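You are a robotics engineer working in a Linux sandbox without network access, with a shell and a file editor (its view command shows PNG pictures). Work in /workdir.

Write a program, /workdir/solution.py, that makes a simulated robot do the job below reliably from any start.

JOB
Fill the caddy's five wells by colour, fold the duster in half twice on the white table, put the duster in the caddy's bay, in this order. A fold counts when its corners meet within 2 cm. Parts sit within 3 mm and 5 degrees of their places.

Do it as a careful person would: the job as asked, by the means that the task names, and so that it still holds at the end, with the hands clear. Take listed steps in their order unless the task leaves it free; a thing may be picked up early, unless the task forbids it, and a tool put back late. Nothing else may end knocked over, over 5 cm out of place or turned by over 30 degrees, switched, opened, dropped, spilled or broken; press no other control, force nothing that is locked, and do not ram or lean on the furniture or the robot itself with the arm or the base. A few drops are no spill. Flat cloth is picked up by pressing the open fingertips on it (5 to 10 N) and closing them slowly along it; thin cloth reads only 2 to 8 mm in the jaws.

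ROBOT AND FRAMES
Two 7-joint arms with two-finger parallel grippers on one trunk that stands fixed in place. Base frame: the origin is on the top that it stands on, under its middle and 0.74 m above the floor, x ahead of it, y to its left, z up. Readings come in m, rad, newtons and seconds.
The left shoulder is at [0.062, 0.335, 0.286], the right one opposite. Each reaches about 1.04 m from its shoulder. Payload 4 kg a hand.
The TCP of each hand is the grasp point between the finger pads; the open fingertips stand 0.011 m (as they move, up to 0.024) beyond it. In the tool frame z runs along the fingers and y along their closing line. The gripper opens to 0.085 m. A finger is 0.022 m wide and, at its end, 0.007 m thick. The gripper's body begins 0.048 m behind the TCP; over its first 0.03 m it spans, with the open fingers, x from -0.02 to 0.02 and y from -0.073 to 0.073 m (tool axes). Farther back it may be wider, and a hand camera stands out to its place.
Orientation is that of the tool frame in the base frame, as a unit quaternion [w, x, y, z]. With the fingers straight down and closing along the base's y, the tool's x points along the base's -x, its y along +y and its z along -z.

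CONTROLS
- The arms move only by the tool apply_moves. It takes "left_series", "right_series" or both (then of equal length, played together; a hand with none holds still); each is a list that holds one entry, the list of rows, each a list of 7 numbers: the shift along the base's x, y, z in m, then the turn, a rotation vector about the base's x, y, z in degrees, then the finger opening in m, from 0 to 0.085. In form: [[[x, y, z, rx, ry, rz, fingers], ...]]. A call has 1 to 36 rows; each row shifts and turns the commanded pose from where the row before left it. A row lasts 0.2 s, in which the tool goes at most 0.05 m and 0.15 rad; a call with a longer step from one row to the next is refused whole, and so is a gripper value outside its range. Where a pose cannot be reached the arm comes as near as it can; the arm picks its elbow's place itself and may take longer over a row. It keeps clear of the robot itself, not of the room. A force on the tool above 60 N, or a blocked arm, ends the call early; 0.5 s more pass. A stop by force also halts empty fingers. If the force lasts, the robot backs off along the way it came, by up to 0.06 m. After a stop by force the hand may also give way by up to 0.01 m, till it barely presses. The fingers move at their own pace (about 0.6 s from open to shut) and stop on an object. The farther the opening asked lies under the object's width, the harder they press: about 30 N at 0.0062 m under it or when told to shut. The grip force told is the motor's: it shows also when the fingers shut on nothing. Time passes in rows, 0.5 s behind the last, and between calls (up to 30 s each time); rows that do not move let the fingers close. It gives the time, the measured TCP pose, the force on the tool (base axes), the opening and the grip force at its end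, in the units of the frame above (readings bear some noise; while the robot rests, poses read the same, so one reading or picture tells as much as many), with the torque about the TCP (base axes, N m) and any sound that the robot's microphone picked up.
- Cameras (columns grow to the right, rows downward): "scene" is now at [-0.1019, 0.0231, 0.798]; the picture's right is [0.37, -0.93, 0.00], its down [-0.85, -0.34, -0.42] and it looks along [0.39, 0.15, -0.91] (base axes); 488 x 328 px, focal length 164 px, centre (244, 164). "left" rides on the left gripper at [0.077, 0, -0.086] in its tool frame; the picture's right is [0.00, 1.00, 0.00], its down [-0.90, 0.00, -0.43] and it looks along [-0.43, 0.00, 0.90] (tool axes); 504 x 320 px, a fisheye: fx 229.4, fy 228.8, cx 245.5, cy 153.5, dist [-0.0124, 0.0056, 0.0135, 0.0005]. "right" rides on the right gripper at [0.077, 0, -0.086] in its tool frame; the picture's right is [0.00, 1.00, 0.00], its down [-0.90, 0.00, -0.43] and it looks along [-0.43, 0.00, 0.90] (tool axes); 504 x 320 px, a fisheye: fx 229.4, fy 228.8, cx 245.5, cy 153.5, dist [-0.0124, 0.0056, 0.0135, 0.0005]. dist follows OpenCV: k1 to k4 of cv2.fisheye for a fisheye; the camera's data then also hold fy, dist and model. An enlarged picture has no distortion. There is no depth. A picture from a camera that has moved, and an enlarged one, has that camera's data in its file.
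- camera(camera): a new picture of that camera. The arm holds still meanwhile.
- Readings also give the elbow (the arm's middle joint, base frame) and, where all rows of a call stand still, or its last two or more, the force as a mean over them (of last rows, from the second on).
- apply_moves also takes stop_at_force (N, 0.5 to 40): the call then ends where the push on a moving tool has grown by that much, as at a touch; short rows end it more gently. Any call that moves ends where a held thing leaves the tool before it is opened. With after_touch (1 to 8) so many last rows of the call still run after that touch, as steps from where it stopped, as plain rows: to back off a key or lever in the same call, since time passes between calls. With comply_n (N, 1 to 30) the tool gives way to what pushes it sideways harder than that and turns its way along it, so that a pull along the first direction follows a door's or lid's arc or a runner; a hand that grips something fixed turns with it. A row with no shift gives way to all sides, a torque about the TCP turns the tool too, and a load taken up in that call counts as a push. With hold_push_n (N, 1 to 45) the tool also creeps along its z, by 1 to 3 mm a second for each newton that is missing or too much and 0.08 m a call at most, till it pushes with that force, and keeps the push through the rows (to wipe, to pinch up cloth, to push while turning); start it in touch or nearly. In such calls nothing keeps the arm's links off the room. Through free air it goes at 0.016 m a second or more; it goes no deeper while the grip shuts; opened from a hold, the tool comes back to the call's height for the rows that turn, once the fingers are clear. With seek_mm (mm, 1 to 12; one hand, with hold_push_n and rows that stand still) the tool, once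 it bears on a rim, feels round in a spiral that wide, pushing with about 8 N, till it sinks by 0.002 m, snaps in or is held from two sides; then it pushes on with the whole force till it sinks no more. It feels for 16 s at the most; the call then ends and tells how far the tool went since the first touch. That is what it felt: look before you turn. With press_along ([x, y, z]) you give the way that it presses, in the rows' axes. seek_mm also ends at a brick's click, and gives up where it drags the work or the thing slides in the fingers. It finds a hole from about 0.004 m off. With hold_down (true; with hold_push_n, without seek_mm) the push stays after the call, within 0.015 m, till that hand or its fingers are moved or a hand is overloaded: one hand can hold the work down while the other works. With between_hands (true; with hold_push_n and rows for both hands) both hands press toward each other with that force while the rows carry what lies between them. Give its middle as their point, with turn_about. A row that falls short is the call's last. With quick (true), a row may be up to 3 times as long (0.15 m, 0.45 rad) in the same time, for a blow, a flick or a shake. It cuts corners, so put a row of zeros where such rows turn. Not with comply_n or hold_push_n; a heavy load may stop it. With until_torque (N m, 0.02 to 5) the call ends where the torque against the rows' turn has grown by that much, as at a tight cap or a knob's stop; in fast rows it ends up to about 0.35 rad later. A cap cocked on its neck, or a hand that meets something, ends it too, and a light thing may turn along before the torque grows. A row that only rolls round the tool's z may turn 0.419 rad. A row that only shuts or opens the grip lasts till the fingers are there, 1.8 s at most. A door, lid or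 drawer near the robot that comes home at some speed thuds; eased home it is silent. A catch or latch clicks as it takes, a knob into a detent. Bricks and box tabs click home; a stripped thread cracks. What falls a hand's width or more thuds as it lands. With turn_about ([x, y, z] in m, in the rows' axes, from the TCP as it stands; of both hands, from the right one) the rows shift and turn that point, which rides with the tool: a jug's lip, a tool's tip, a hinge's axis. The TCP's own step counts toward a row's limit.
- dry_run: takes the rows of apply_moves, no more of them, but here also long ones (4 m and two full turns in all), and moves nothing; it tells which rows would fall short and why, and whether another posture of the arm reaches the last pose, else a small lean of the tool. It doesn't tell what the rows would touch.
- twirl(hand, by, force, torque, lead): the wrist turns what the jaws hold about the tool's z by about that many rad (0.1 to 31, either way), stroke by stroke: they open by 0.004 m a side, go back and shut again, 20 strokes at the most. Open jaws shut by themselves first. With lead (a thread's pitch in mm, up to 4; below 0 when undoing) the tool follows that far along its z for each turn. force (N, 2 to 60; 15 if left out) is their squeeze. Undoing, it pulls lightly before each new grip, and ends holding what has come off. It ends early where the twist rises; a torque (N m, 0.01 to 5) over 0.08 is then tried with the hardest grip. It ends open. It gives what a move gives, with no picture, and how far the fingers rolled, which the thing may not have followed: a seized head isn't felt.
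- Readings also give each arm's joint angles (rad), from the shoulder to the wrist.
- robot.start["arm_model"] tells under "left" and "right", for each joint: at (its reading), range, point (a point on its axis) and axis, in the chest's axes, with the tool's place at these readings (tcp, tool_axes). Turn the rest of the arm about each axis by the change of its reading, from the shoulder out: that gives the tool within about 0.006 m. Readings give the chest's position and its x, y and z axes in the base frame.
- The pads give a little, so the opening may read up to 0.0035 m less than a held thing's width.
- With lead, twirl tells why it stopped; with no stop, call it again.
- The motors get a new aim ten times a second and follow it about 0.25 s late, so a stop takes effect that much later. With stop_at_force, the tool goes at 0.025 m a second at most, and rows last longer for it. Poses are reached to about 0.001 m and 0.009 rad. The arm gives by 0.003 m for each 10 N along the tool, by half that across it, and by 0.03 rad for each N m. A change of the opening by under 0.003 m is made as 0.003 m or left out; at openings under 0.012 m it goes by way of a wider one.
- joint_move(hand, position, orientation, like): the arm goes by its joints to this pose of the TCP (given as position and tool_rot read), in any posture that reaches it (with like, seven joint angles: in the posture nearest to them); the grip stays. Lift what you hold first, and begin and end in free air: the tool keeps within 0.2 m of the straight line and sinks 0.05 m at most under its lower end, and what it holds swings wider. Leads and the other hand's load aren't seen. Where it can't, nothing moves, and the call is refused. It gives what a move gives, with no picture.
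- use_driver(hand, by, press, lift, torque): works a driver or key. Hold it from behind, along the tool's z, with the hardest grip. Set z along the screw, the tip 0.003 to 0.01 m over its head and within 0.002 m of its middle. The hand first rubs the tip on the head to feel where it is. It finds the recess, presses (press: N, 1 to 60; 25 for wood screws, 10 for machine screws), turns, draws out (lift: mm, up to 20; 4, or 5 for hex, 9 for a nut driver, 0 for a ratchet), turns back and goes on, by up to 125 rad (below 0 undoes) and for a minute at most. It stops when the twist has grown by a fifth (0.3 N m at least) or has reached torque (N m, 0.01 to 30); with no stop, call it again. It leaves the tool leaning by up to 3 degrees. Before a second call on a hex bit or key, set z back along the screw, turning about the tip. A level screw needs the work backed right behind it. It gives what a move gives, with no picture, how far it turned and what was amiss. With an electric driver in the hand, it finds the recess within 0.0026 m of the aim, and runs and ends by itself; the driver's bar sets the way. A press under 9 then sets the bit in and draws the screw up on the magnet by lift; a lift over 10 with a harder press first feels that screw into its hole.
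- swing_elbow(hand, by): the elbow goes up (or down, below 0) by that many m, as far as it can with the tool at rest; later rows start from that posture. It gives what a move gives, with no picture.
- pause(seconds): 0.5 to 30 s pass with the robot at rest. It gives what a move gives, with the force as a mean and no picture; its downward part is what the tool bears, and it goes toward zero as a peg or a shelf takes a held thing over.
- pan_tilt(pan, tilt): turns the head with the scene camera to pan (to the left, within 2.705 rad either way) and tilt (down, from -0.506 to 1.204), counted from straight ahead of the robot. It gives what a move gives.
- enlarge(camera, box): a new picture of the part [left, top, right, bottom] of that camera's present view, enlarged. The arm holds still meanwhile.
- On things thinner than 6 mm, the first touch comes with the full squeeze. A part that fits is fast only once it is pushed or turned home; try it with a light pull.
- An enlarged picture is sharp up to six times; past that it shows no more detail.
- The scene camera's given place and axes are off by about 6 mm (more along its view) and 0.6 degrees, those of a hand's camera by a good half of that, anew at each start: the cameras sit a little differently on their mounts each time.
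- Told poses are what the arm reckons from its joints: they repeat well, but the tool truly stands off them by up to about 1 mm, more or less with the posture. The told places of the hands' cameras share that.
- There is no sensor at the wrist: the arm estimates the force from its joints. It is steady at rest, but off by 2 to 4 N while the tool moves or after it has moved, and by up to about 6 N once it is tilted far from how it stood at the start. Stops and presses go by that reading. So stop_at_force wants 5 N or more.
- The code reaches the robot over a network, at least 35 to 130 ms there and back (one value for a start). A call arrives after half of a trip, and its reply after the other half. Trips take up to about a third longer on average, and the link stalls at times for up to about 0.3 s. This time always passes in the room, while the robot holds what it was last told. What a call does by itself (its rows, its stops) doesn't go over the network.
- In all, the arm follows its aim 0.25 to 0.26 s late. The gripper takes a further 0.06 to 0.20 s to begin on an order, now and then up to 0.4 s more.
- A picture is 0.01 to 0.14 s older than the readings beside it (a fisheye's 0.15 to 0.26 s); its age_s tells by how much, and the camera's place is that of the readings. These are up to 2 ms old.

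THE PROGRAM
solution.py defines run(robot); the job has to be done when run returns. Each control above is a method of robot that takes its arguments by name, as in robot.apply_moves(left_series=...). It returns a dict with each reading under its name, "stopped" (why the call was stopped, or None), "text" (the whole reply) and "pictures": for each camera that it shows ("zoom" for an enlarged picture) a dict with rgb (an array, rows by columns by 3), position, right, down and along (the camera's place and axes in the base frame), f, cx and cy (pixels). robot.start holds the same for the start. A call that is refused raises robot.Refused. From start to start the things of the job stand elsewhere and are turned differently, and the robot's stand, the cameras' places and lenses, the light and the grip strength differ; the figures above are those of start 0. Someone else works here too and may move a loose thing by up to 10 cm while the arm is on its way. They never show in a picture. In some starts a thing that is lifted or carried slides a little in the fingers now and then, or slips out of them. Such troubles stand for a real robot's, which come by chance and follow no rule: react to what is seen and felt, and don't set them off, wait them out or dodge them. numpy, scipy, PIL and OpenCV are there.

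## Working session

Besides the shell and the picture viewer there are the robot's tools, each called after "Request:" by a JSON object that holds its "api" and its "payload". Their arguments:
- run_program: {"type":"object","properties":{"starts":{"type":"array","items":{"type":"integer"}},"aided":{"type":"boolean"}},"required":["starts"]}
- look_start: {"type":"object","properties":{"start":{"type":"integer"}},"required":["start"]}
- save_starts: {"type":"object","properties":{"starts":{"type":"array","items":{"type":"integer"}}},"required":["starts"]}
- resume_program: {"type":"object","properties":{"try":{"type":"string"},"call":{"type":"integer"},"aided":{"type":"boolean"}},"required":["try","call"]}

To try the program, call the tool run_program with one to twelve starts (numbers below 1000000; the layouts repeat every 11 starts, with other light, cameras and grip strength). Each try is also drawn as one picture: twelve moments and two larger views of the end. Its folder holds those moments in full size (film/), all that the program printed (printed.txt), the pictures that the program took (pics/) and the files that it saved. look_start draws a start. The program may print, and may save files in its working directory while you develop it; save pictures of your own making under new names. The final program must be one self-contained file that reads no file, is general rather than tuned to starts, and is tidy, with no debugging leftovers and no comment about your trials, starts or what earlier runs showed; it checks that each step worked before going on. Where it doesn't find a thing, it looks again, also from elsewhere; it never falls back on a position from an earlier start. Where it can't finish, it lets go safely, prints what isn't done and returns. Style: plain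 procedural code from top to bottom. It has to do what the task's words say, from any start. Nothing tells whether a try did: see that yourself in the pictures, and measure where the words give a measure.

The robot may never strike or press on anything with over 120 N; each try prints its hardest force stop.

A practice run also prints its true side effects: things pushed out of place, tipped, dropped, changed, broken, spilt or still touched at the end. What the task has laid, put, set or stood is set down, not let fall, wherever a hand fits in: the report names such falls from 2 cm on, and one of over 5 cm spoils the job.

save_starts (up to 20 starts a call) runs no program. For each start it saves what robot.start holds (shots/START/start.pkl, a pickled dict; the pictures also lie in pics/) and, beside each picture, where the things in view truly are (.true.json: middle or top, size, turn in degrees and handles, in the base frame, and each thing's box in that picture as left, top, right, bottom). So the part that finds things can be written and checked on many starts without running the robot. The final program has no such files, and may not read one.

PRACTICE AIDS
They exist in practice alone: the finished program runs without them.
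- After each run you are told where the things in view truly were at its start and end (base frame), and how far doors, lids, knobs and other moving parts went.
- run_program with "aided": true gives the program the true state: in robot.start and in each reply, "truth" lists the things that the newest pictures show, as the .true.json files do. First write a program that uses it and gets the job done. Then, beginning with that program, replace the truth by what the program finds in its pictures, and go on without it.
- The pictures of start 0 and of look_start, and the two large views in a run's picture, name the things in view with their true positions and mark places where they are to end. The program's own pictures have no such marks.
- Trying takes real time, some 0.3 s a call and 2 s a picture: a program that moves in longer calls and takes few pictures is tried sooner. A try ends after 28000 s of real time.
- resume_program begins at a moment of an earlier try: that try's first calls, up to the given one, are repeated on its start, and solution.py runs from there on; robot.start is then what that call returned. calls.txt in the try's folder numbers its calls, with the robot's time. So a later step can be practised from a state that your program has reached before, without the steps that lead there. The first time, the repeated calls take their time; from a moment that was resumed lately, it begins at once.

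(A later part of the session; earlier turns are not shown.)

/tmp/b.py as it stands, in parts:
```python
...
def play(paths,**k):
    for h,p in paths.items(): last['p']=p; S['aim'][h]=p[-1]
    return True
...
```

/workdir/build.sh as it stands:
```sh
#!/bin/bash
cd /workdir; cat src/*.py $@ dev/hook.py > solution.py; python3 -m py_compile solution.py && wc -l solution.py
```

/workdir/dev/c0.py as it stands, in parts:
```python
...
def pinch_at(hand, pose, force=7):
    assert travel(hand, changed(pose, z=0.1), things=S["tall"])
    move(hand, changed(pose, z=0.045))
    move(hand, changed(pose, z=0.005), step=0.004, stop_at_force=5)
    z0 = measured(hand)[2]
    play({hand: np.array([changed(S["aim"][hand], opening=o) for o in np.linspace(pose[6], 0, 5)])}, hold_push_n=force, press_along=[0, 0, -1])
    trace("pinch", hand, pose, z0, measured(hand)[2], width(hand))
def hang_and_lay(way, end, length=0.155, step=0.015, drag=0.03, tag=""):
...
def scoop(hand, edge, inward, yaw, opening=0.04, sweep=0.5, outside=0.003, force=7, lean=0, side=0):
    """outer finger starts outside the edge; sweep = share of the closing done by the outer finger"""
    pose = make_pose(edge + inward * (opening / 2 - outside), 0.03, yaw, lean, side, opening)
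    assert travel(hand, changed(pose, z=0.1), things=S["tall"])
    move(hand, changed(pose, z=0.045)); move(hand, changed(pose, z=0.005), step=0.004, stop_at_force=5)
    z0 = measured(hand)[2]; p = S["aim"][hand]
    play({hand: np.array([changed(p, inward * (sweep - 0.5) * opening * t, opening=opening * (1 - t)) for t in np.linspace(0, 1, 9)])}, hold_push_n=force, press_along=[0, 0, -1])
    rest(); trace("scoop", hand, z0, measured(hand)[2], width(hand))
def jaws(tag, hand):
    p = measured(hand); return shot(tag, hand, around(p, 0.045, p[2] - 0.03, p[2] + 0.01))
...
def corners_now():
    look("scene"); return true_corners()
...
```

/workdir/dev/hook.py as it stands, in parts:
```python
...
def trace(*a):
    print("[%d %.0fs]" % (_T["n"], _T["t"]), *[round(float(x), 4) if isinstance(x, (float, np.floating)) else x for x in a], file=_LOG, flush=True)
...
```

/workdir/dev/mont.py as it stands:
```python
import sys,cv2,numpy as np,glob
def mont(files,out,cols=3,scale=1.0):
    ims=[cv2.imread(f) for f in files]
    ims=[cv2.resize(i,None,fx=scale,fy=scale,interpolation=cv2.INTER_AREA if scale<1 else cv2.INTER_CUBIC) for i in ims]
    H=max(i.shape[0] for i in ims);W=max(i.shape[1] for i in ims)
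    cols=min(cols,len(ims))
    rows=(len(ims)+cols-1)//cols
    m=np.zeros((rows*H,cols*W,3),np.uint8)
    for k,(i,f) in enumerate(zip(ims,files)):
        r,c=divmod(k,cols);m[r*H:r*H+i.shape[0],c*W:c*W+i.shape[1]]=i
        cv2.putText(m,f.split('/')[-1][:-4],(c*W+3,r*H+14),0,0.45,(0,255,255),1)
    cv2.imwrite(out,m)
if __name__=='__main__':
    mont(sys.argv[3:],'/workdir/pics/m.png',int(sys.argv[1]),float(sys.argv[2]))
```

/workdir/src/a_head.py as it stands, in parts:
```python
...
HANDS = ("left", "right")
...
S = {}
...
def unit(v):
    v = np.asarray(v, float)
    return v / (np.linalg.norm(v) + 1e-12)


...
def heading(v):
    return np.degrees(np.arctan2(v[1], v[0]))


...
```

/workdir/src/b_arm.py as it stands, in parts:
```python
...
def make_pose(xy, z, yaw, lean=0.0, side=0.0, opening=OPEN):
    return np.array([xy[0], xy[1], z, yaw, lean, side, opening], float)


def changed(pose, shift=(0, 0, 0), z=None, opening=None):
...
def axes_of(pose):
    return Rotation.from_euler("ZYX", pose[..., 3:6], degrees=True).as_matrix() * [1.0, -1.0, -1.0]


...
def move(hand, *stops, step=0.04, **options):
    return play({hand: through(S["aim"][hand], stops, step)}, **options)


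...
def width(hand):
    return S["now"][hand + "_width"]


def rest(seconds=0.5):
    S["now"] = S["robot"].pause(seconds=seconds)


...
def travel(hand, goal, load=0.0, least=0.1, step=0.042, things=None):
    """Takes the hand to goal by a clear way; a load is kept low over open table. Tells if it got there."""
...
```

Request:
{"api": "resume_program", "payload": {"try": "019_start4", "call": 285, "aided": true}}

```text
start 4: the program ran to its end; ended at 519 s after 33 calls; force stops 0; side effects: none; picture: runs/029_start4/film.png
truly, at the start (base frame, m): glue stick middle [0.225, -0.04, 0.046], turned -166.0 degrees; oil bottle middle [0.364, 0.069, 0.044], turned -101.0 degrees; nozzle tube middle [0.066, -0.2, 0.031], turned 100.0 degrees; paste bottle middle [0.392, -0.232, 0.035], turned -137.0 degrees; grease pot middle [0.186, 0.043, 0.025], turned 23.0 degrees; duster middle [0.295, 0.25, 0.021], its own corners [[0.33, 0.265, 0.001], [0.254, 0.355, 0.001], [0.351, 0.279, 0.001], [0.233, 0.133, 0.001]], 24% lying open; white table top [0.14, 0.25, 0.0], turned -90.0 degrees; caddy's bay top [0.323, 0.575, 0.004], turned -90.0 degrees; care caddy middle [0.29, 0.575, 0.011], turned 90.0 degrees
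truly, at the end (base frame, m): glue stick middle [0.189, 0.484, 0.05], turned -10.0 degrees; oil bottle middle [0.189, 0.527, 0.048], turned -32.0 degrees; nozzle tube middle [0.189, 0.569, 0.035], turned 159.0 degrees; paste bottle middle [0.188, 0.609, 0.039], turned -48.0 degrees; grease pot middle [0.188, 0.655, 0.029], turned 134.0 degrees; duster middle [0.327, 0.051, 0.006], its own corners [[0.244, -0.008, 0.001], [0.249, 0.009, 0.001], [0.24, -0.012, 0.012], [0.251, 0.006, 0.004]], 26% lying open; white table top [0.14, 0.25, 0.0], turned -90.0 degrees; caddy's bay top [0.325, 0.573, 0.004], turned -90.0 degrees; care caddy middle [0.293, 0.573, 0.011], turned 90.0 degrees
```

```bash
cd /workdir; cat runs/029_start4/log.txt runs/029_start4/printed.txt; python3 dev/mont.py 3 0.7 runs/029_start4/s0*.png
```

```text
[8 478s] scoop right 0.0263 0.0254 0.0072
[9 478s] shot 1 shut [[0.281, 0.165, 0.001], [0.279, 0.157, 0.003], [0.257, -0.142, 0.001], [0.275, -0.129, 0.001]] 0.48 0.019
[11 480s] 0.0072
[12 480s] shot 2 tilted [[0.281, 0.162, 0.001], [0.279, 0.154, 0.003], [0.261, -0.143, 0.001], [0.279, -0.129, 0.001]] 0.48 0.023
[17 491s] pinch left [ 0.4196 -0.004   0.03   -3.9951 10.      0.      0.045 ] 0.0248 0.0269 0.0044
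[18 492s] 0.0044
[19 492s] shot 3 shut [[0.301, 0.161, 0.001], [0.299, 0.153, 0.003], [0.28, -0.149, 0.001], [0.294, -0.132, 0.001]] 0.46 0.023
[22 496s] shot 4 up2 [[0.269, 0.007, 0.036], [0.269, 0.018, 0.048], [0.251, -0.059, 0.085], [0.266, -0.046, 0.092]] 0.11 0.19
[22 496s] [([-0.8, 1.0, 0.4], 0.004), ([0.0, 0.9, -0.7], 0.0072)]
[25 503s] shot 5 down2 [[0.252, -0.011, 0.002], [0.256, 0.006, 0.001], [0.25, -0.015, 0.013], [0.259, 0.001, 0.006]] 0.25 0.029
[32 517s] shot 6 flat2 [[0.244, -0.008, 0.001], [0.249, 0.009, 0.001], [0.24, -0.012, 0.012], [0.251, 0.006, 0.004]] 0.26 0.029
[33 518s] END wall 107.15 cpu 0.7146
```

View /workdir/pics/m.png

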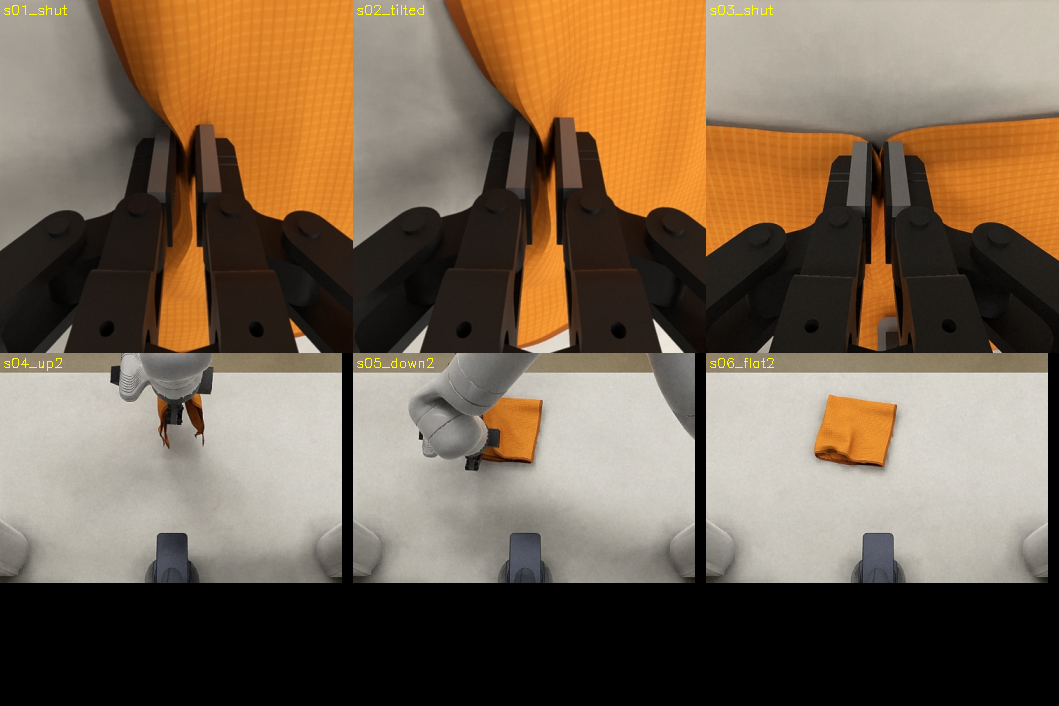

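```bash
cd /workdir && cat >> dev/c0.py <<'EOF'
def gather(hand, pose, high=0.12):
    back = changed(pose, -axes_of(pose)[:, 2] * 0.1)
    assert travel(hand, back, things=S["tall"], least=back[2])
    move(hand, pose, step=0.02); rest(); jaws("open", hand)
    play({hand: np.array([changed(pose, opening=o) for o in np.linspace(pose[6], 0, 7)])}); rest(); trace("gather", width(hand))
def let_go(hand, opening=0.025):
    p = changed(S["aim"][hand], opening=opening); move(hand, p, p, p, changed(p, -axes_of(p)[:, 2] * 0.1), step=0.02)
EOF
cat > dev/c1.py <<'EOF'
def experiment():
    c = corners_now()[:, :2]
    e = unit(c[1] - c[2]); n = np.array([e[1], -e[0]]); m = (c[1] + c[2]) / 2
    scoop("right", m - 0.002 * n, n, heading(e), 0.034, 0.8, side=-9)
    p = S["aim"]["right"]; q = changed(p, (0, 0, 0.04)); q[5] = -30
    q[:2] += (axes_of(p)[:2, 2] - axes_of(q)[:2, 2]) * 0.024
    move("right", q, step=0.01); rest(); trace(width("right"))
    tip = q[:2] + axes_of(q)[:2, 2] * 0.024
    gather("left", make_pose(tip + 0.038 * n, 0.032, heading(n), 15, opening=0.075)); jaws("shut", "left"); trace(corners_now())
    let_go("right"); move("left", changed(S["aim"]["left"], (0, 0, 0.005)))
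    a = S["aim"]["left"][:2]
    gather("right", make_pose(a - 0.052 * n, 0.033, heading(n) + 180, 20, opening=0.06)); jaws("shut", "right"); trace(corners_now())
    let_go("left", 0.04)
    pinch_at("left", make_pose(a + 0.09 * n, 0.03, heading(n), 10, opening=0.06)); rest(); trace(width("left"))
    S["holding"] = HANDS
    hang_and_lay(e, m + 0.076 * n + 0.1 * e, tag="2", length=0.15)
EOF
./build.sh dev/resume.py dev/c0.py dev/c1.py; rm pics/m.png
```

```text
1562 solution.py
```

Request:
{"api": "resume_program", "payload": {"try": "019_start4", "call": 285, "aided": true}}

```text
start 4: the program ran to its end; ended at 556 s after 51 calls; force stops 0; side effects: none; picture: runs/030_start4/film.png
truly, at the start (base frame, m): glue stick middle [0.225, -0.04, 0.046], turned -166.0 degrees; oil bottle middle [0.364, 0.069, 0.044], turned -101.0 degrees; nozzle tube middle [0.066, -0.2, 0.031], turned 100.0 degrees; paste bottle middle [0.392, -0.232, 0.035], turned -137.0 degrees; grease pot middle [0.186, 0.043, 0.025], turned 23.0 degrees; duster middle [0.295, 0.25, 0.021], its own corners [[0.33, 0.265, 0.001], [0.254, 0.355, 0.001], [0.351, 0.279, 0.001], [0.233, 0.133, 0.001]], 24% lying open; white table top [0.14, 0.25, 0.0], turned -90.0 degrees; caddy's bay top [0.323, 0.575, 0.004], turned -90.0 degrees; care caddy middle [0.29, 0.575, 0.011], turned 90.0 degrees
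truly, at the end (base frame, m): glue stick middle [0.189, 0.484, 0.05], turned -10.0 degrees; oil bottle middle [0.189, 0.527, 0.048], turned -32.0 degrees; nozzle tube middle [0.189, 0.569, 0.035], turned 159.0 degrees; paste bottle middle [0.188, 0.609, 0.039], turned -48.0 degrees; grease pot middle [0.188, 0.655, 0.029], turned 134.0 degrees; duster middle [0.388, 0.024, 0.011], its own corners [[0.407, 0.005, 0.001], [0.352, 0.027, 0.001], [0.359, -0.076, 0.014], [0.375, -0.035, 0.001]], 26% lying open; white table top [0.14, 0.25, 0.0], turned -90.0 degrees; caddy's bay top [0.325, 0.573, 0.004], turned -90.0 degrees; care caddy middle [0.293, 0.573, 0.011], turned 90.0 degrees
```

```bash
cd /workdir; cat runs/030_start4/log.txt runs/030_start4/printed.txt; python3 dev/mont.py 4 0.7 runs/030_start4/s0*.png
```

```text
[8 478s] scoop right 0.0281 0.0264 0.0
[10 481s] 0.0
[15 490s] shot 1 open [[0.287, 0.167, 0.001], [0.285, 0.16, 0.004], [0.264, -0.146, 0.001], [0.28, -0.129, 0.001]] 0.5 0.012
[17 494s] gather 0.0
[18 494s] shot 2 shut [[0.287, 0.167, 0.001], [0.285, 0.16, 0.004], [0.264, -0.146, 0.001], [0.28, -0.129, 0.001]] 0.5 0.012
[19 494s] [[ 0.287  0.167  0.001]
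 [ 0.285  0.16   0.004]
 [ 0.264 -0.146  0.001]
 [ 0.28  -0.129  0.001]]
[26 504s] shot 3 open [[0.287, 0.167, 0.001], [0.285, 0.16, 0.004], [0.264, -0.146, 0.001], [0.28, -0.129, 0.001]] 0.5 0.012
[28 513s] gather 0.0
[29 513s] shot 4 shut [[0.287, 0.167, 0.001], [0.285, 0.16, 0.004], [0.264, -0.146, 0.001], [0.28, -0.129, 0.001]] 0.5 0.012
[30 513s] [[ 0.287  0.167  0.001]
 [ 0.285  0.16   0.004]
 [ 0.264 -0.146  0.001]
 [ 0.28  -0.129  0.001]]
[36 524s] pinch left [ 0.4236 -0.0037  0.03   -3.9951 10.      0.      0.06  ] 0.022 0.027 0.0088
[37 525s] 0.0088
[40 529s] shot 5 up2 [[0.377, 0.061, 0.001], [0.37, 0.044, 0.002], [0.394, -0.037, 0.001], [0.384, -0.006, 0.001]] 0.14 0.185
[40 529s] [([-1.3, 0.6, -1.9], 0.008), ([0.4, 0.9, -0.5], 0.0)]
[43 536s] shot 6 down2 [[0.407, 0.005, 0.001], [0.352, 0.027, 0.001], [0.36, -0.074, 0.017], [0.376, -0.036, 0.001]] 0.25 0.032
[50 555s] shot 7 flat2 [[0.407, 0.005, 0.001], [0.352, 0.027, 0.001], [0.359, -0.076, 0.014], [0.375, -0.035, 0.001]] 0.26 0.031
[51 556s] END wall 109.8492 cpu 1.0042
```

View /workdir/pics/m.png

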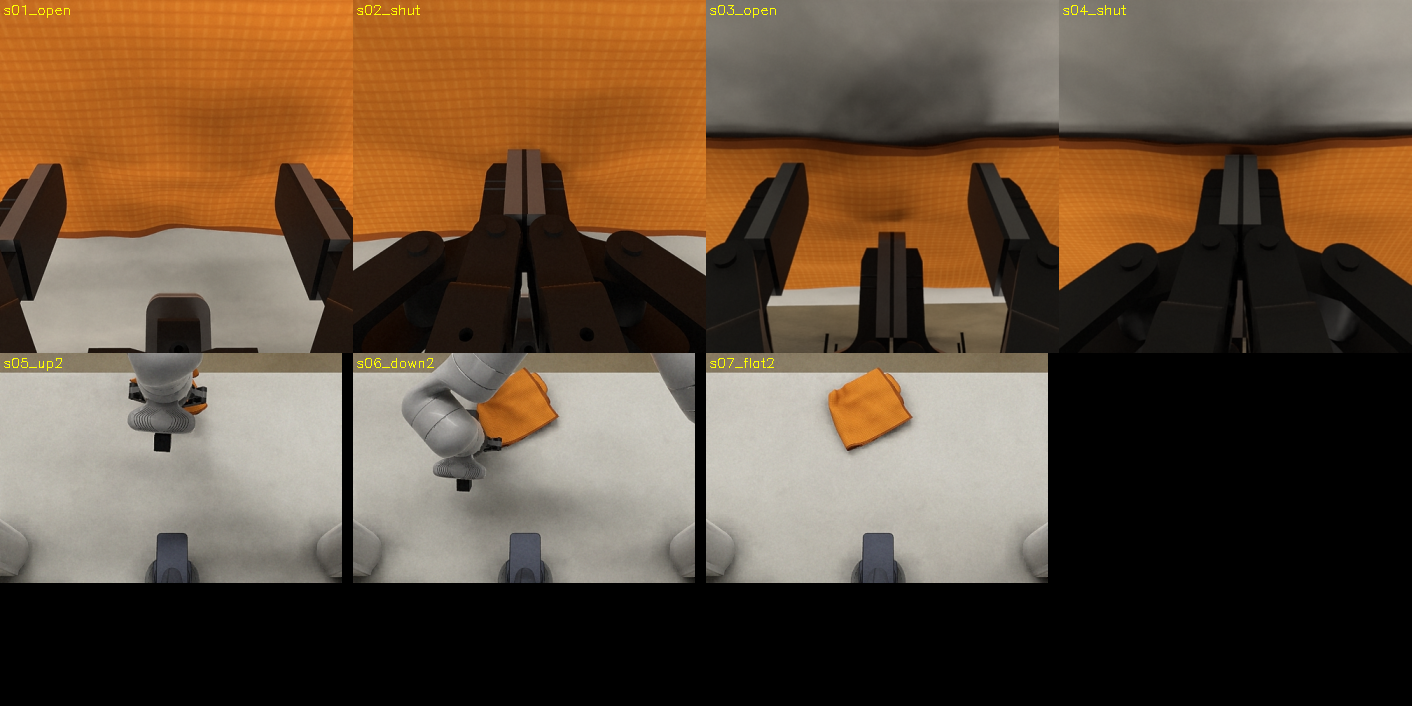

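```bash
cd /workdir && python3 - <<'EOF'
s=open('dev/c0.py').read()
s=s.replace("for t in np.linspace(0, 1, 9)])}","for t in [0] * 5 + list(np.linspace(0, 1, 9))])}")
open('dev/c0.py','w').write(s)
EOF
sed -i 's/m - 0.002 \* n, n, heading(e), 0.034/m - 0.002 * n, n, heading(e), 0.042/' dev/c1.py; ./build.sh dev/resume.py dev/c0.py dev/c1.py; rm pics/m.png
```

```text
1562 solution.py
```

Request:
{"api": "resume_program", "payload": {"try": "019_start4", "call": 285, "aided": true}}

```text
start 4: the program ran to its end; ended at 579 s after 51 calls; force stops 0; side effects: none; picture: runs/031_start4/film.png
truly, at the start (base frame, m): glue stick middle [0.225, -0.04, 0.046], turned -166.0 degrees; oil bottle middle [0.364, 0.069, 0.044], turned -101.0 degrees; nozzle tube middle [0.066, -0.2, 0.031], turned 100.0 degrees; paste bottle middle [0.392, -0.232, 0.035], turned -137.0 degrees; grease pot middle [0.186, 0.043, 0.025], turned 23.0 degrees; duster middle [0.295, 0.25, 0.021], its own corners [[0.33, 0.265, 0.001], [0.254, 0.355, 0.001], [0.351, 0.279, 0.001], [0.233, 0.133, 0.001]], 24% lying open; white table top [0.14, 0.25, 0.0], turned -90.0 degrees; caddy's bay top [0.323, 0.575, 0.004], turned -90.0 degrees; care caddy middle [0.29, 0.575, 0.011], turned 90.0 degrees
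truly, at the end (base frame, m): glue stick middle [0.189, 0.484, 0.05], turned -10.0 degrees; oil bottle middle [0.189, 0.527, 0.048], turned -32.0 degrees; nozzle tube middle [0.189, 0.569, 0.035], turned 159.0 degrees; paste bottle middle [0.188, 0.609, 0.039], turned -48.0 degrees; grease pot middle [0.188, 0.655, 0.029], turned 134.0 degrees; duster middle [0.357, 0.026, 0.01], its own corners [[0.353, 0.006, 0.001], [0.246, -0.015, 0.001], [0.209, 0.047, 0.001], [0.435, -0.079, 0.005]], 35% lying open; white table top [0.14, 0.25, 0.0], turned -90.0 degrees; caddy's bay top [0.325, 0.573, 0.004], turned -90.0 degrees; care caddy middle [0.293, 0.573, 0.011], turned 90.0 degrees
```

```bash
cd /workdir; grep -v "^ \[" runs/031_start4/log.txt; cat runs/031_start4/printed.txt; python3 dev/mont.py 4 0.7 runs/031_start4/s0*.png
```

```text
[8 479s] scoop right 0.0279 0.0268 0.0016
[10 482s] 0.0016
[15 490s] shot 1 open [[0.282, 0.166, 0.001], [0.276, 0.15, 0.003], [0.249, -0.122, 0.006], [0.274, -0.124, 0.001]] 0.48 0.055
[17 508s] gather 0.0028
[18 508s] shot 2 shut [[0.284, 0.164, 0.001], [0.275, 0.141, 0.004], [0.224, -0.069, 0.001], [0.274, -0.125, 0.001]] 0.47 0.054
[19 508s] [[ 0.284  0.164  0.001]
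[26 518s] shot 3 open [[0.284, 0.165, 0.001], [0.275, 0.14, 0.005], [0.222, -0.065, 0.001], [0.274, -0.125, 0.001]] 0.47 0.054
[28 532s] gather 0.0028
[29 532s] shot 4 shut [[0.284, 0.164, 0.001], [0.267, 0.124, 0.003], [0.216, -0.042, 0.001], [0.273, -0.125, 0.001]] 0.47 0.055
[30 532s] [[ 0.284  0.164  0.001]
[36 547s] pinch left [ 0.4299 -0.0034  0.03   -3.9951 10.      0.      0.06  ] 0.0207 0.0258 0.0016
[37 548s] 0.0016
[40 552s] shot 5 up2 [[0.347, 0.052, 0.001], [0.264, 0.002, 0.046], [0.224, -0.002, 0.123], [0.41, -0.03, 0.001]] 0.17 0.219
[40 552s] [([0.1, 0.6, -0.4], 0.0016), ([-0.3, 0.6, -0.6], 0.0028)]
[43 559s] shot 6 down2 [[0.353, 0.006, 0.001], [0.245, -0.011, 0.004], [0.21, 0.054, 0.001], [0.434, -0.076, 0.003]] 0.31 0.055
[50 577s] shot 7 flat2 [[0.353, 0.006, 0.001], [0.246, -0.015, 0.001], [0.209, 0.047, 0.001], [0.435, -0.079, 0.005]] 0.35 0.039
[51 578s] END wall 221.127 cpu 1.4106
```

View /workdir/pics/m.png

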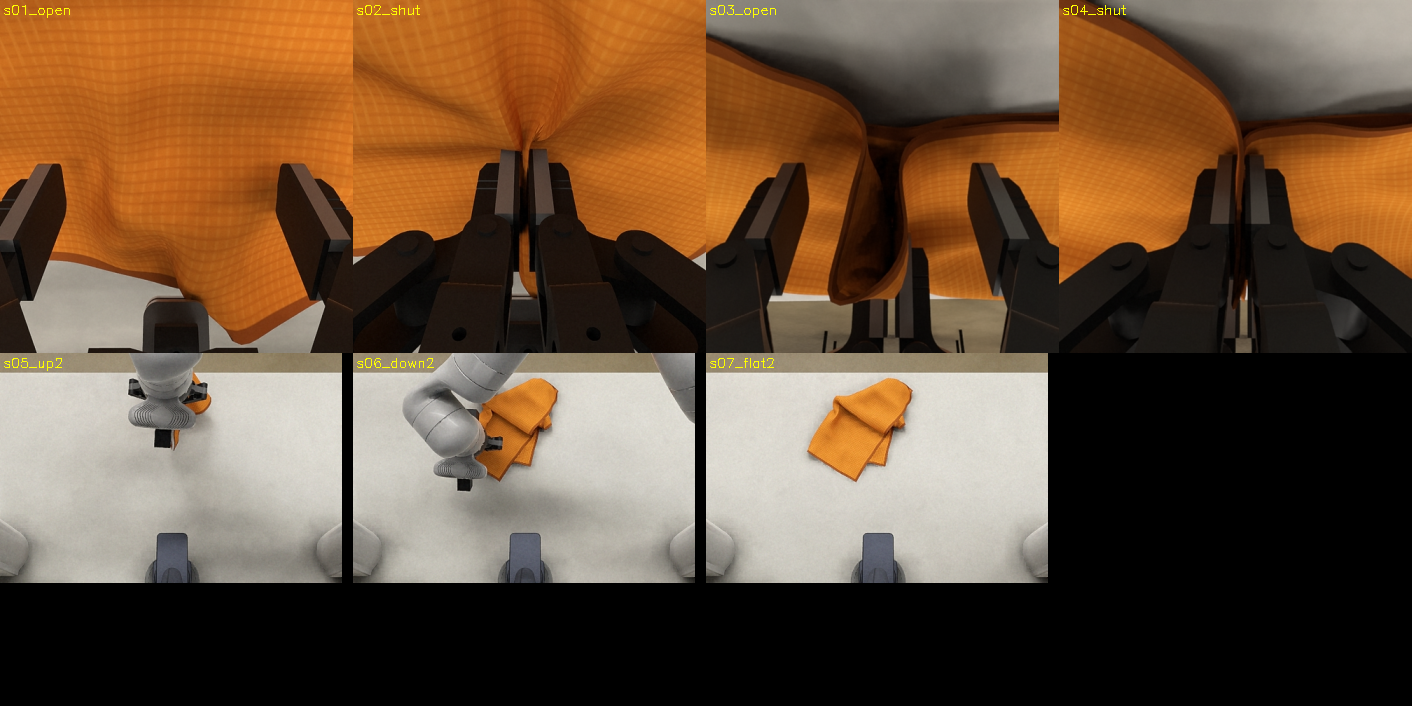

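```bash
cd /workdir && ls && wc -l src/* dev/* && cat build.sh && cat src/a_head.py src/b_arm.py
```

```text
__pycache__
build.sh
dev
pics
runs
shots
solution.py
src
start0
       45 src/a_head.py
      330 src/b_arm.py
      161 src/c_see.py
      101 src/d_table.py
      300 src/e_find.py
      361 src/f_wells.py
       41 src/z_run.py
       44 dev/base.py
   590479 dev/bottles.pkl
      110 dev/c0.py
       16 dev/c1.py
       25 dev/e1.py
       16 dev/e2.py
      303 dev/e_wells_old.txt
       51 dev/hook.py
       22 dev/kin.py
       22 dev/lib.py
       14 dev/mont.py
       10 dev/moves.py
       46 dev/resume.py
        1 dev/states.txt
       28 dev/t1.py
        9 dev/tp.py
   592535 total
#!/bin/bash
cd /workdir; cat src/*.py $@ dev/hook.py > solution.py; python3 -m py_compile solution.py && wc -l solution.py
"""Fill the caddy's wells by colour, spread and fold the duster, lay it in the caddy's bay."""
import itertools

import cv2
import numpy as np
from scipy import ndimage, optimize
from scipy.spatial.transform import Rotation

HANDS = ("left", "right")
OPEN = 0.085
UP = np.array([0.0, 0.0, 1.0])

# What the program knows at the moment: the robot, its last readings and what it has seen.
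S = {}


class Stuck(Exception):
    """A step that cannot be finished."""


def unit(v):
    v = np.asarray(v, float)
    return v / (np.linalg.norm(v) + 1e-12)


def wrap(deg):
    return (deg + 180.0) % 360.0 - 180.0


def heading(v):
    return np.degrees(np.arctan2(v[1], v[0]))


def toward(deg):
    return np.array([np.cos(np.radians(deg)), np.sin(np.radians(deg))])


def at(xy, z):
    return np.array([xy[0], xy[1], z], float)


def other(hand):
    return HANDS[1 - HANDS.index(hand)]


# ---------------------------------------------------------------- arms
# A pose is [x, y, z, yaw, lean, side, opening]: the camera's side of the tool faces the heading
# yaw, the wrist leans that way by lean and sideways by side (degrees). Yaw is not wrapped, so that
# it also tells how the wrist is wound.

UPPER_ARM, FOREARM, WRIST_TO_TCP = 0.421, 0.314, 0.3095
CELL = 0.01
MAP_X, MAP_Y = np.arange(-0.3, 0.85, CELL), np.arange(-0.95, 0.96, CELL)
MAP = np.dstack(np.meshgrid(MAP_X, MAP_Y, indexing="ij"))
POST = [([0.01, 0, 0], [0.01, 0, 0.09], 0.05), ([0, 0, 0.1], [-0.08, 0, 0.7], 0.035)]


def make_pose(xy, z, yaw, lean=0.0, side=0.0, opening=OPEN):
    return np.array([xy[0], xy[1], z, yaw, lean, side, opening], float)


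def changed(pose, shift=(0, 0, 0), z=None, opening=None):
    new = pose.copy()
    new[:len(shift)] += shift
    if z is not None:
        new[2] = z
    if opening is not None:
        new[6] = opening
    return new


def axes_of(pose):
    return Rotation.from_euler("ZYX", pose[..., 3:6], degrees=True).as_matrix() * [1.0, -1.0, -1.0]


def wrist_of(pose):
    return pose[..., :3] - WRIST_TO_TCP * axes_of(pose)[..., 2]


def bearing(hand, pose):
    """Heading of the wrist as seen from the shoulder."""
    return heading(wrist_of(pose) - S["shoulder"][hand])


def wound(hand, pose):
    """The same pose with the yaw at which the wrist is wound least."""
    new = pose.copy()
    new[3] = bearing(hand, pose) + wrap(pose[3] - bearing(hand, pose))
    return new


def measured_axes(hand):
    w, x, y, z = S["now"][hand + "_tool_rot"]
    return Rotation.from_quat([x, y, z, w]).as_matrix()


def measured(hand):
    """The pose that the readings give, with the opening last asked."""
    aim = S["aim"][hand]
    yaw, lean, side = Rotation.from_matrix(measured_axes(hand) * [1, -1, -1]).as_euler("ZYX", degrees=True)
    position = S["now"][hand + "_position"]
    return make_pose(position, position[2], aim[3] + wrap(yaw - aim[3]), lean, side, aim[6])


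def resync(hand):
    """Takes the aim from the readings and the winding from the last joint."""
    pose = measured(hand)
    roll = np.degrees(S["now"][hand + "_joint angles"][6]) * (-1 if hand == "left" else 1)
    expected = bearing(hand, pose) + roll
    pose[3] = expected + wrap(pose[3] - expected)
    S["aim"][hand] = pose


def posture(hand, poses):
    """Elbow, wrist and the room left to the joint limits (below 0: out of reach), elbow up."""
    poses = np.atleast_2d(poses)
    shoulder, axes, wrist = S["shoulder"][hand], axes_of(poses), wrist_of(poses)
    span = wrist - shoulder
    length, flat = np.linalg.norm(span, axis=1), np.hypot(span[:, 0], span[:, 1])
    cosine = (UPPER_ARM ** 2 + length ** 2 - FOREARM ** 2) / (2 * UPPER_ARM * length)
    rise = np.arctan2(span[:, 2], flat) + np.arccos(np.clip(cosine, -1, 1))
    out = span * [1, 1, 0] / flat[:, None]
    elbow = shoulder + UPPER_ARM * (out * np.cos(rise)[:, None] + UP * np.sin(rise)[:, None])
    forearm = (wrist - elbow) / FOREARM
    bent = np.arccos(np.clip(np.sum(forearm * axes[:, :, 2], axis=1), -1, 1))
    hinge = np.cross(forearm, axes[:, :, 2])
    outward = np.cross(axes[:, :, 2], hinge)
    roll = np.degrees(np.arctan2(np.sum(outward * axes[:, :, 1], axis=1), np.sum(outward * axes[:, :, 0], axis=1)))
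    nominal = poses[:, 3] - heading(span.T)
    roll = np.radians(nominal + wrap(roll - nominal))
    room = np.min([(length - 0.255) * 5, (0.715 - length) * 5, (flat - 0.12) * 5, 1.97 - bent, bent - 0.2,
                   2.85 - np.abs(roll)], axis=0)
    return elbow, wrist, room


def tool_balls(opening):
    """Balls (x, y, z, radius in the tool frame) that cover the fingers, the gripper and its camera."""
    finger, knuckle = opening / 2 + 0.004, 0.035 + opening * 0.25
    balls = [(0, s * finger, z, 0.011) for s in (-1, 1) for z in (0.012, -0.005)]
    balls += [(0, s * (finger + 0.008), -0.028, 0.015) for s in (-1, 1)]
    balls += [(0, s * knuckle, z, 0.02) for s in (-1, 0, 1) for z in (-0.068, -0.09)]
    balls += [(0.08, s * 0.012, -0.098, 0.024) for s in (-1, 1)] + [(0.05, 0, -0.13, 0.03)]
    balls += [(0, 0, z, 0.045) for z in (-0.12, -0.17, -0.22, -0.27, -0.31)]
    return np.array(balls)


def to_segment(points, a, b):
    a, b = np.asarray(a, float), np.asarray(b, float)
    along = np.sum((points - a) * (b - a), axis=-1) / (np.sum((b - a) ** 2, axis=-1) + 1e-12)
    return np.linalg.norm(points - a - np.clip(along, 0, 1)[..., None] * (b - a), axis=-1)


def balls_at(poses, load=0.0):
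    """The tool's balls at poses; load is how far something in the jaws hangs below the TCP."""
    poses = np.atleast_2d(poses)
    balls = tool_balls(poses[:, 6].max())
    centres = poses[:, None, :3] + np.einsum("nij,kj->nki", axes_of(poses), balls[:, :3])
    radii = balls[:, 3]
    if load:
        centres = np.concatenate([centres, poses[:, None, :3] - UP * (load - 0.02)], axis=1)
        radii = np.append(radii, 0.02)
    return centres, radii


def gap_to_robot(hand, poses, load=0.0):
    """For each pose, the arm's gap to the post, the arms' feet and its own upper arm."""
    centres, radii = balls_at(poses, load)
    elbow, wrist, _ = posture(hand, poses)
    shoulder = S["shoulder"][hand]
    parts = POST + [(s * [1, 1, 0], s, 0.052) for s in S["shoulder"].values()]
    gaps = [(to_segment(centres, a, b) - r - radii).min(1) for a, b, r in parts]
    gaps.append((to_segment(centres, shoulder, elbow[:, None]) - 0.05 - radii).min(1))
    links = np.concatenate([np.linspace(elbow, wrist, 6), np.linspace(elbow, shoulder, 6)])
    gaps += [to_segment(links, a, b).min(0) - r - 0.05 for a, b, r in POST]
    return np.min(gaps, axis=0)


def beside_things(poses, things, load):
    """The tool's balls, the things (x, y, radius, height) near them and the level gaps between them."""
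    centres, radii = balls_at(poses, load)
    flat = centres[..., :2].reshape(-1, 2)
    things = np.vstack([things, [9, 9, 0, 0]])
    near = np.all((things[:, :2] > flat.min(0) - 0.12) & (things[:, :2] < flat.max(0) + 0.12), axis=1)
    things = things[near | (things[:, 0] == 9)]
    beside = np.hypot(centres[:, :, None, 0] - things[:, 0], centres[:, :, None, 1] - things[:, 1]) - things[:, 2]
    return centres, radii, things, np.maximum(beside, 0)


def gap_to_things(poses, things, load=0.0):
    """Least gap between the tool at poses and things."""
    centres, radii, things, beside = beside_things(poses, things, load)
    return (np.hypot(beside, np.maximum(centres[:, :, None, 2] - things[:, 3], 0)) - radii[:, None]).min()


def gap_to_table(poses):
    """Least height over the table of the gripper's body, its camera and the wrist."""
    centres, radii = balls_at(poses)
    return (centres[:, 6:, 2] - radii[6:]).min()


def lowest_clear(poses, things, load, margins):
    """For each pose, the lowest z at which the tool passes over the things with the margin."""
    centres, radii, things, beside = beside_things(poses, things, load)
    over = (radii[None, :, None] + margins[:, None, None]) ** 2 - beside ** 2
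    needed = np.where(over > 0, things[:, 3] + np.sqrt(np.maximum(over, 0)), -1).max(2)
    return (needed - centres[..., 2]).max(1) + poses[:, 2]


def fits(hand, poses, things, room=0.02, gap=0.01):
    """Whether the arm reaches all the poses without touching anything."""
    return (posture(hand, poses)[2].min() > room and gap_to_robot(hand, poses).min() > gap
            and gap_to_things(poses, things) > gap)


def line(start, end, step=0.04, turn=7.5):
    """Poses a row apart from start (left out) to end; the opening is set at once."""
    angle = np.degrees(Rotation.from_matrix(axes_of(start).T @ axes_of(end)).magnitude())
    angle = max(angle, np.abs(end - start)[3:6].max())
    count = max(1, int(np.ceil(max(np.linalg.norm((end - start)[:3]) / step, angle / turn) - 1e-6)))
    poses = np.linspace(start, end, count + 1)[1:]
    poses[:, 6] = end[6]
    return poses


def through(start, stops, step=0.04):
    stops = [start] + list(stops)
    return np.concatenate([line(a, b, step) for a, b in zip(stops, stops[1:])])


def paced(poses, step, turn=0.135):
    """The way through poses (the first one left out), cut into rows of equal effort."""
    axes = axes_of(poses)
    turns = Rotation.from_matrix(axes[1:] @ axes[:-1].transpose(0, 2, 1)).magnitude()
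    effort = np.maximum(np.linalg.norm(np.diff(poses[:, :3], axis=0), axis=1) / step, turns / turn)
    effort = np.concatenate([[0], np.cumsum(effort + 1e-9)])
    marks = np.linspace(0, effort[-1], int(np.ceil(effort[-1])) + 1)[1:]
    rows = np.array([np.interp(marks, effort, column) for column in poses.T]).T
    rows[:, 6] = poses[-1, 6]
    return rows


def rows_of(start, poses):
    chain = np.vstack([start, poses])
    axes = axes_of(chain)
    turns = Rotation.from_matrix(axes[1:] @ axes[:-1].transpose(0, 2, 1)).as_rotvec(degrees=True)
    return np.hstack([np.diff(chain[:, :3], axis=0), turns, np.clip(chain[1:, 6:], 0, OPEN)]).tolist()


def in_reach(hand, poses):
    """Asks the robot whether it can follow the poses from where the hand stands."""
    keep = np.unique(np.round(np.linspace(0, len(poses) - 1, min(len(poses), 36))).astype(int))
    try:
        reply = S["robot"].dry_run(**{hand + "_series": [rows_of(S["aim"][hand], poses[keep])]})
    except S["robot"].Refused:
        return False
    return "fall short" not in reply["text"]


def play(paths, **options):
    """Plays the poses of one or both hands; tells whether they got to the end."""
    count = max(len(poses) for poses in paths.values())
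    paths = {hand: np.vstack([poses] + [poses[-1]] * (count - len(poses))) for hand, poses in paths.items()}
    calls = -(-count // 36)
    for part in np.array_split(np.arange(count), calls):
        series = {hand + "_series": [rows_of(S["aim"][hand], poses[part])] for hand, poses in paths.items()}
        S["now"] = S["robot"].apply_moves(**series, **options)
        arrived = not S["now"]["stopped"]
        for hand, poses in paths.items():
            S["aim"][hand] = poses[part[-1]].copy()
            off = np.abs(measured(hand) - S["aim"][hand])
            missed = off[:3].max() > 0.008 or off[3:6].max() > 3
            if S["now"]["stopped"] or missed or "hold_push_n" in options:
                S["aim"][hand] = measured(hand)
            arrived = arrived and not missed
        if not arrived:
            return False
    return True


def move(hand, *stops, step=0.04, **options):
    return play({hand: through(S["aim"][hand], stops, step)}, **options)


def grip(hand, opening):
    return move(hand, changed(S["aim"][hand], opening=opening))


def width(hand):
    return S["now"][hand + "_width"]


def rest(seconds=0.5):
    S["now"] = S["robot"].pause(seconds=seconds)


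def route(hand, start, goal, shape, things, load, least):
    """A clear way round the shoulder, as low as may be, or None; shape bends it and twists the tool."""
    shoulder = S["shoulder"][hand][:2]
    a, b = start[:2] - shoulder, goal[:2] - shoulder
    t = np.linspace(0, 1, 31)
    bump = np.sin(np.pi * t)
    radius = np.linalg.norm(a) * (1 - t) + np.linalg.norm(b) * t + bump * (shape[0] * (1 - t) + shape[1] * t)
    poses = np.linspace(start, goal, len(t))
    poses[:, :2] = shoulder + radius[:, None] * toward(heading(a) * (1 - t) + heading(b) * t).T
    poses[:, 3] += bump * shape[2]
    poses[:, 6] = max(start[6], goal[6], width(hand))
    ease = np.minimum(1, 5 * bump)
    z = np.maximum(lowest_clear(poses, things, load, 0.003 + 0.019 * ease), least)
    z[[0, -1]] = np.maximum(z[[0, -1]], [start[2], goal[2]])
    run = np.concatenate([[0], np.cumsum(np.linalg.norm(np.diff(poses[:, :2], axis=0), axis=1))])
    for _ in range(12):
        poses[:, 2] = (ndimage.maximum_filter1d(z, 3) - np.abs(run[:, None] - run) * (1.0 if load else 0.4)).max(1)
        if poses[:, 2].max() > 0.5:
            return None
        tight = (posture(hand, poses)[2] < 0.03 * ease - 0.03) | (gap_to_robot(hand, poses, load) < 0.022 * ease - 0.01)
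        if not tight[1:-1].any():
            return np.vstack([start, poses, goal])
        z = np.where(tight, poses[:, 2] + 0.025, z)
    return None


def travel(hand, goal, load=0.0, least=0.1, step=0.042, things=None):
    """Takes the hand to goal by a clear way; a load is kept low over open table. Tells if it got there."""
    start = S["aim"][hand]
    things = obstacles() if things is None else things
    far = np.linalg.norm(goal[:2] - start[:2]) > 0.1
    bends = (0.0, -0.14, -0.07, 0.07, 0.14) if load and far else (0.0,)
    ways = []
    for shapes in (itertools.product(bends, bends, (0, -50, 50) if load and far else (0,)),
                   ((b, b, twist) for b in (0.0, -0.08, 0.08, 0.16) for twist in (0, -45, 45))):
        for shape in shapes:
            poses = route(hand, start, goal, shape, things, load, least)
            if poses is not None:
                poses = paced(poses, step, 0.1 if load else 0.135)
                ways.append((len(poses) + (drop_risk(poses, load) if load else 0), poses))
        if ways and (load or min(way[1][:, 2].max() for way in ways) < max(start[2], goal[2]) + 0.08):
            break
    for _, poses in sorted(ways, key=lambda way: way[0])[:5]:
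        if in_reach(hand, poses):
            return play({hand: poses})
    return False


def parked(hand):
    s = 1 if hand == "left" else -1
    return make_pose(S["shoulder"][hand][:2] + 0.3 * toward(60 * s), 0.38, 75 * s, -10, opening=S["aim"][hand][6])


def unwind(hand, goal):
    """Goes by the joints to goal, elbow up and wrist unwound."""
    x, y, z, w = Rotation.from_matrix(axes_of(goal)).as_quat()
    s = -1 if hand == "left" else 1
    first = s * np.radians(bearing(hand, goal))
    S["now"] = S["robot"].joint_move(hand=hand, position=goal[:3].tolist(), orientation=[w, x, y, z],
                                     like=[first, 0.2, 0, 1.5, 0, 1.4, s * np.radians(goal[3]) - first])
    resync(hand)


def park(*hands):
    """Takes the hands up and aside, out of the head camera's view of the table's middle."""
    for hand in hands:
        goal = parked(hand)
        if np.abs(S["aim"][hand] - goal)[:3].max() < 0.01:
            continue
        if abs(S["now"][hand + "_joint angles"][2]) < 0.5 and travel(hand, goal, least=0.14):
            continue
        now = S["aim"][hand]
        move(hand, changed(now, z=max(now[2], 0.4)), changed(now, (min(0, 0.38 - now[0]), 0), z=0.41))
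        try:
            unwind(hand, goal)
        except S["robot"].Refused:
            if not travel(hand, goal):
                raise Stuck(f"the {hand} arm can't get out of the way")
```

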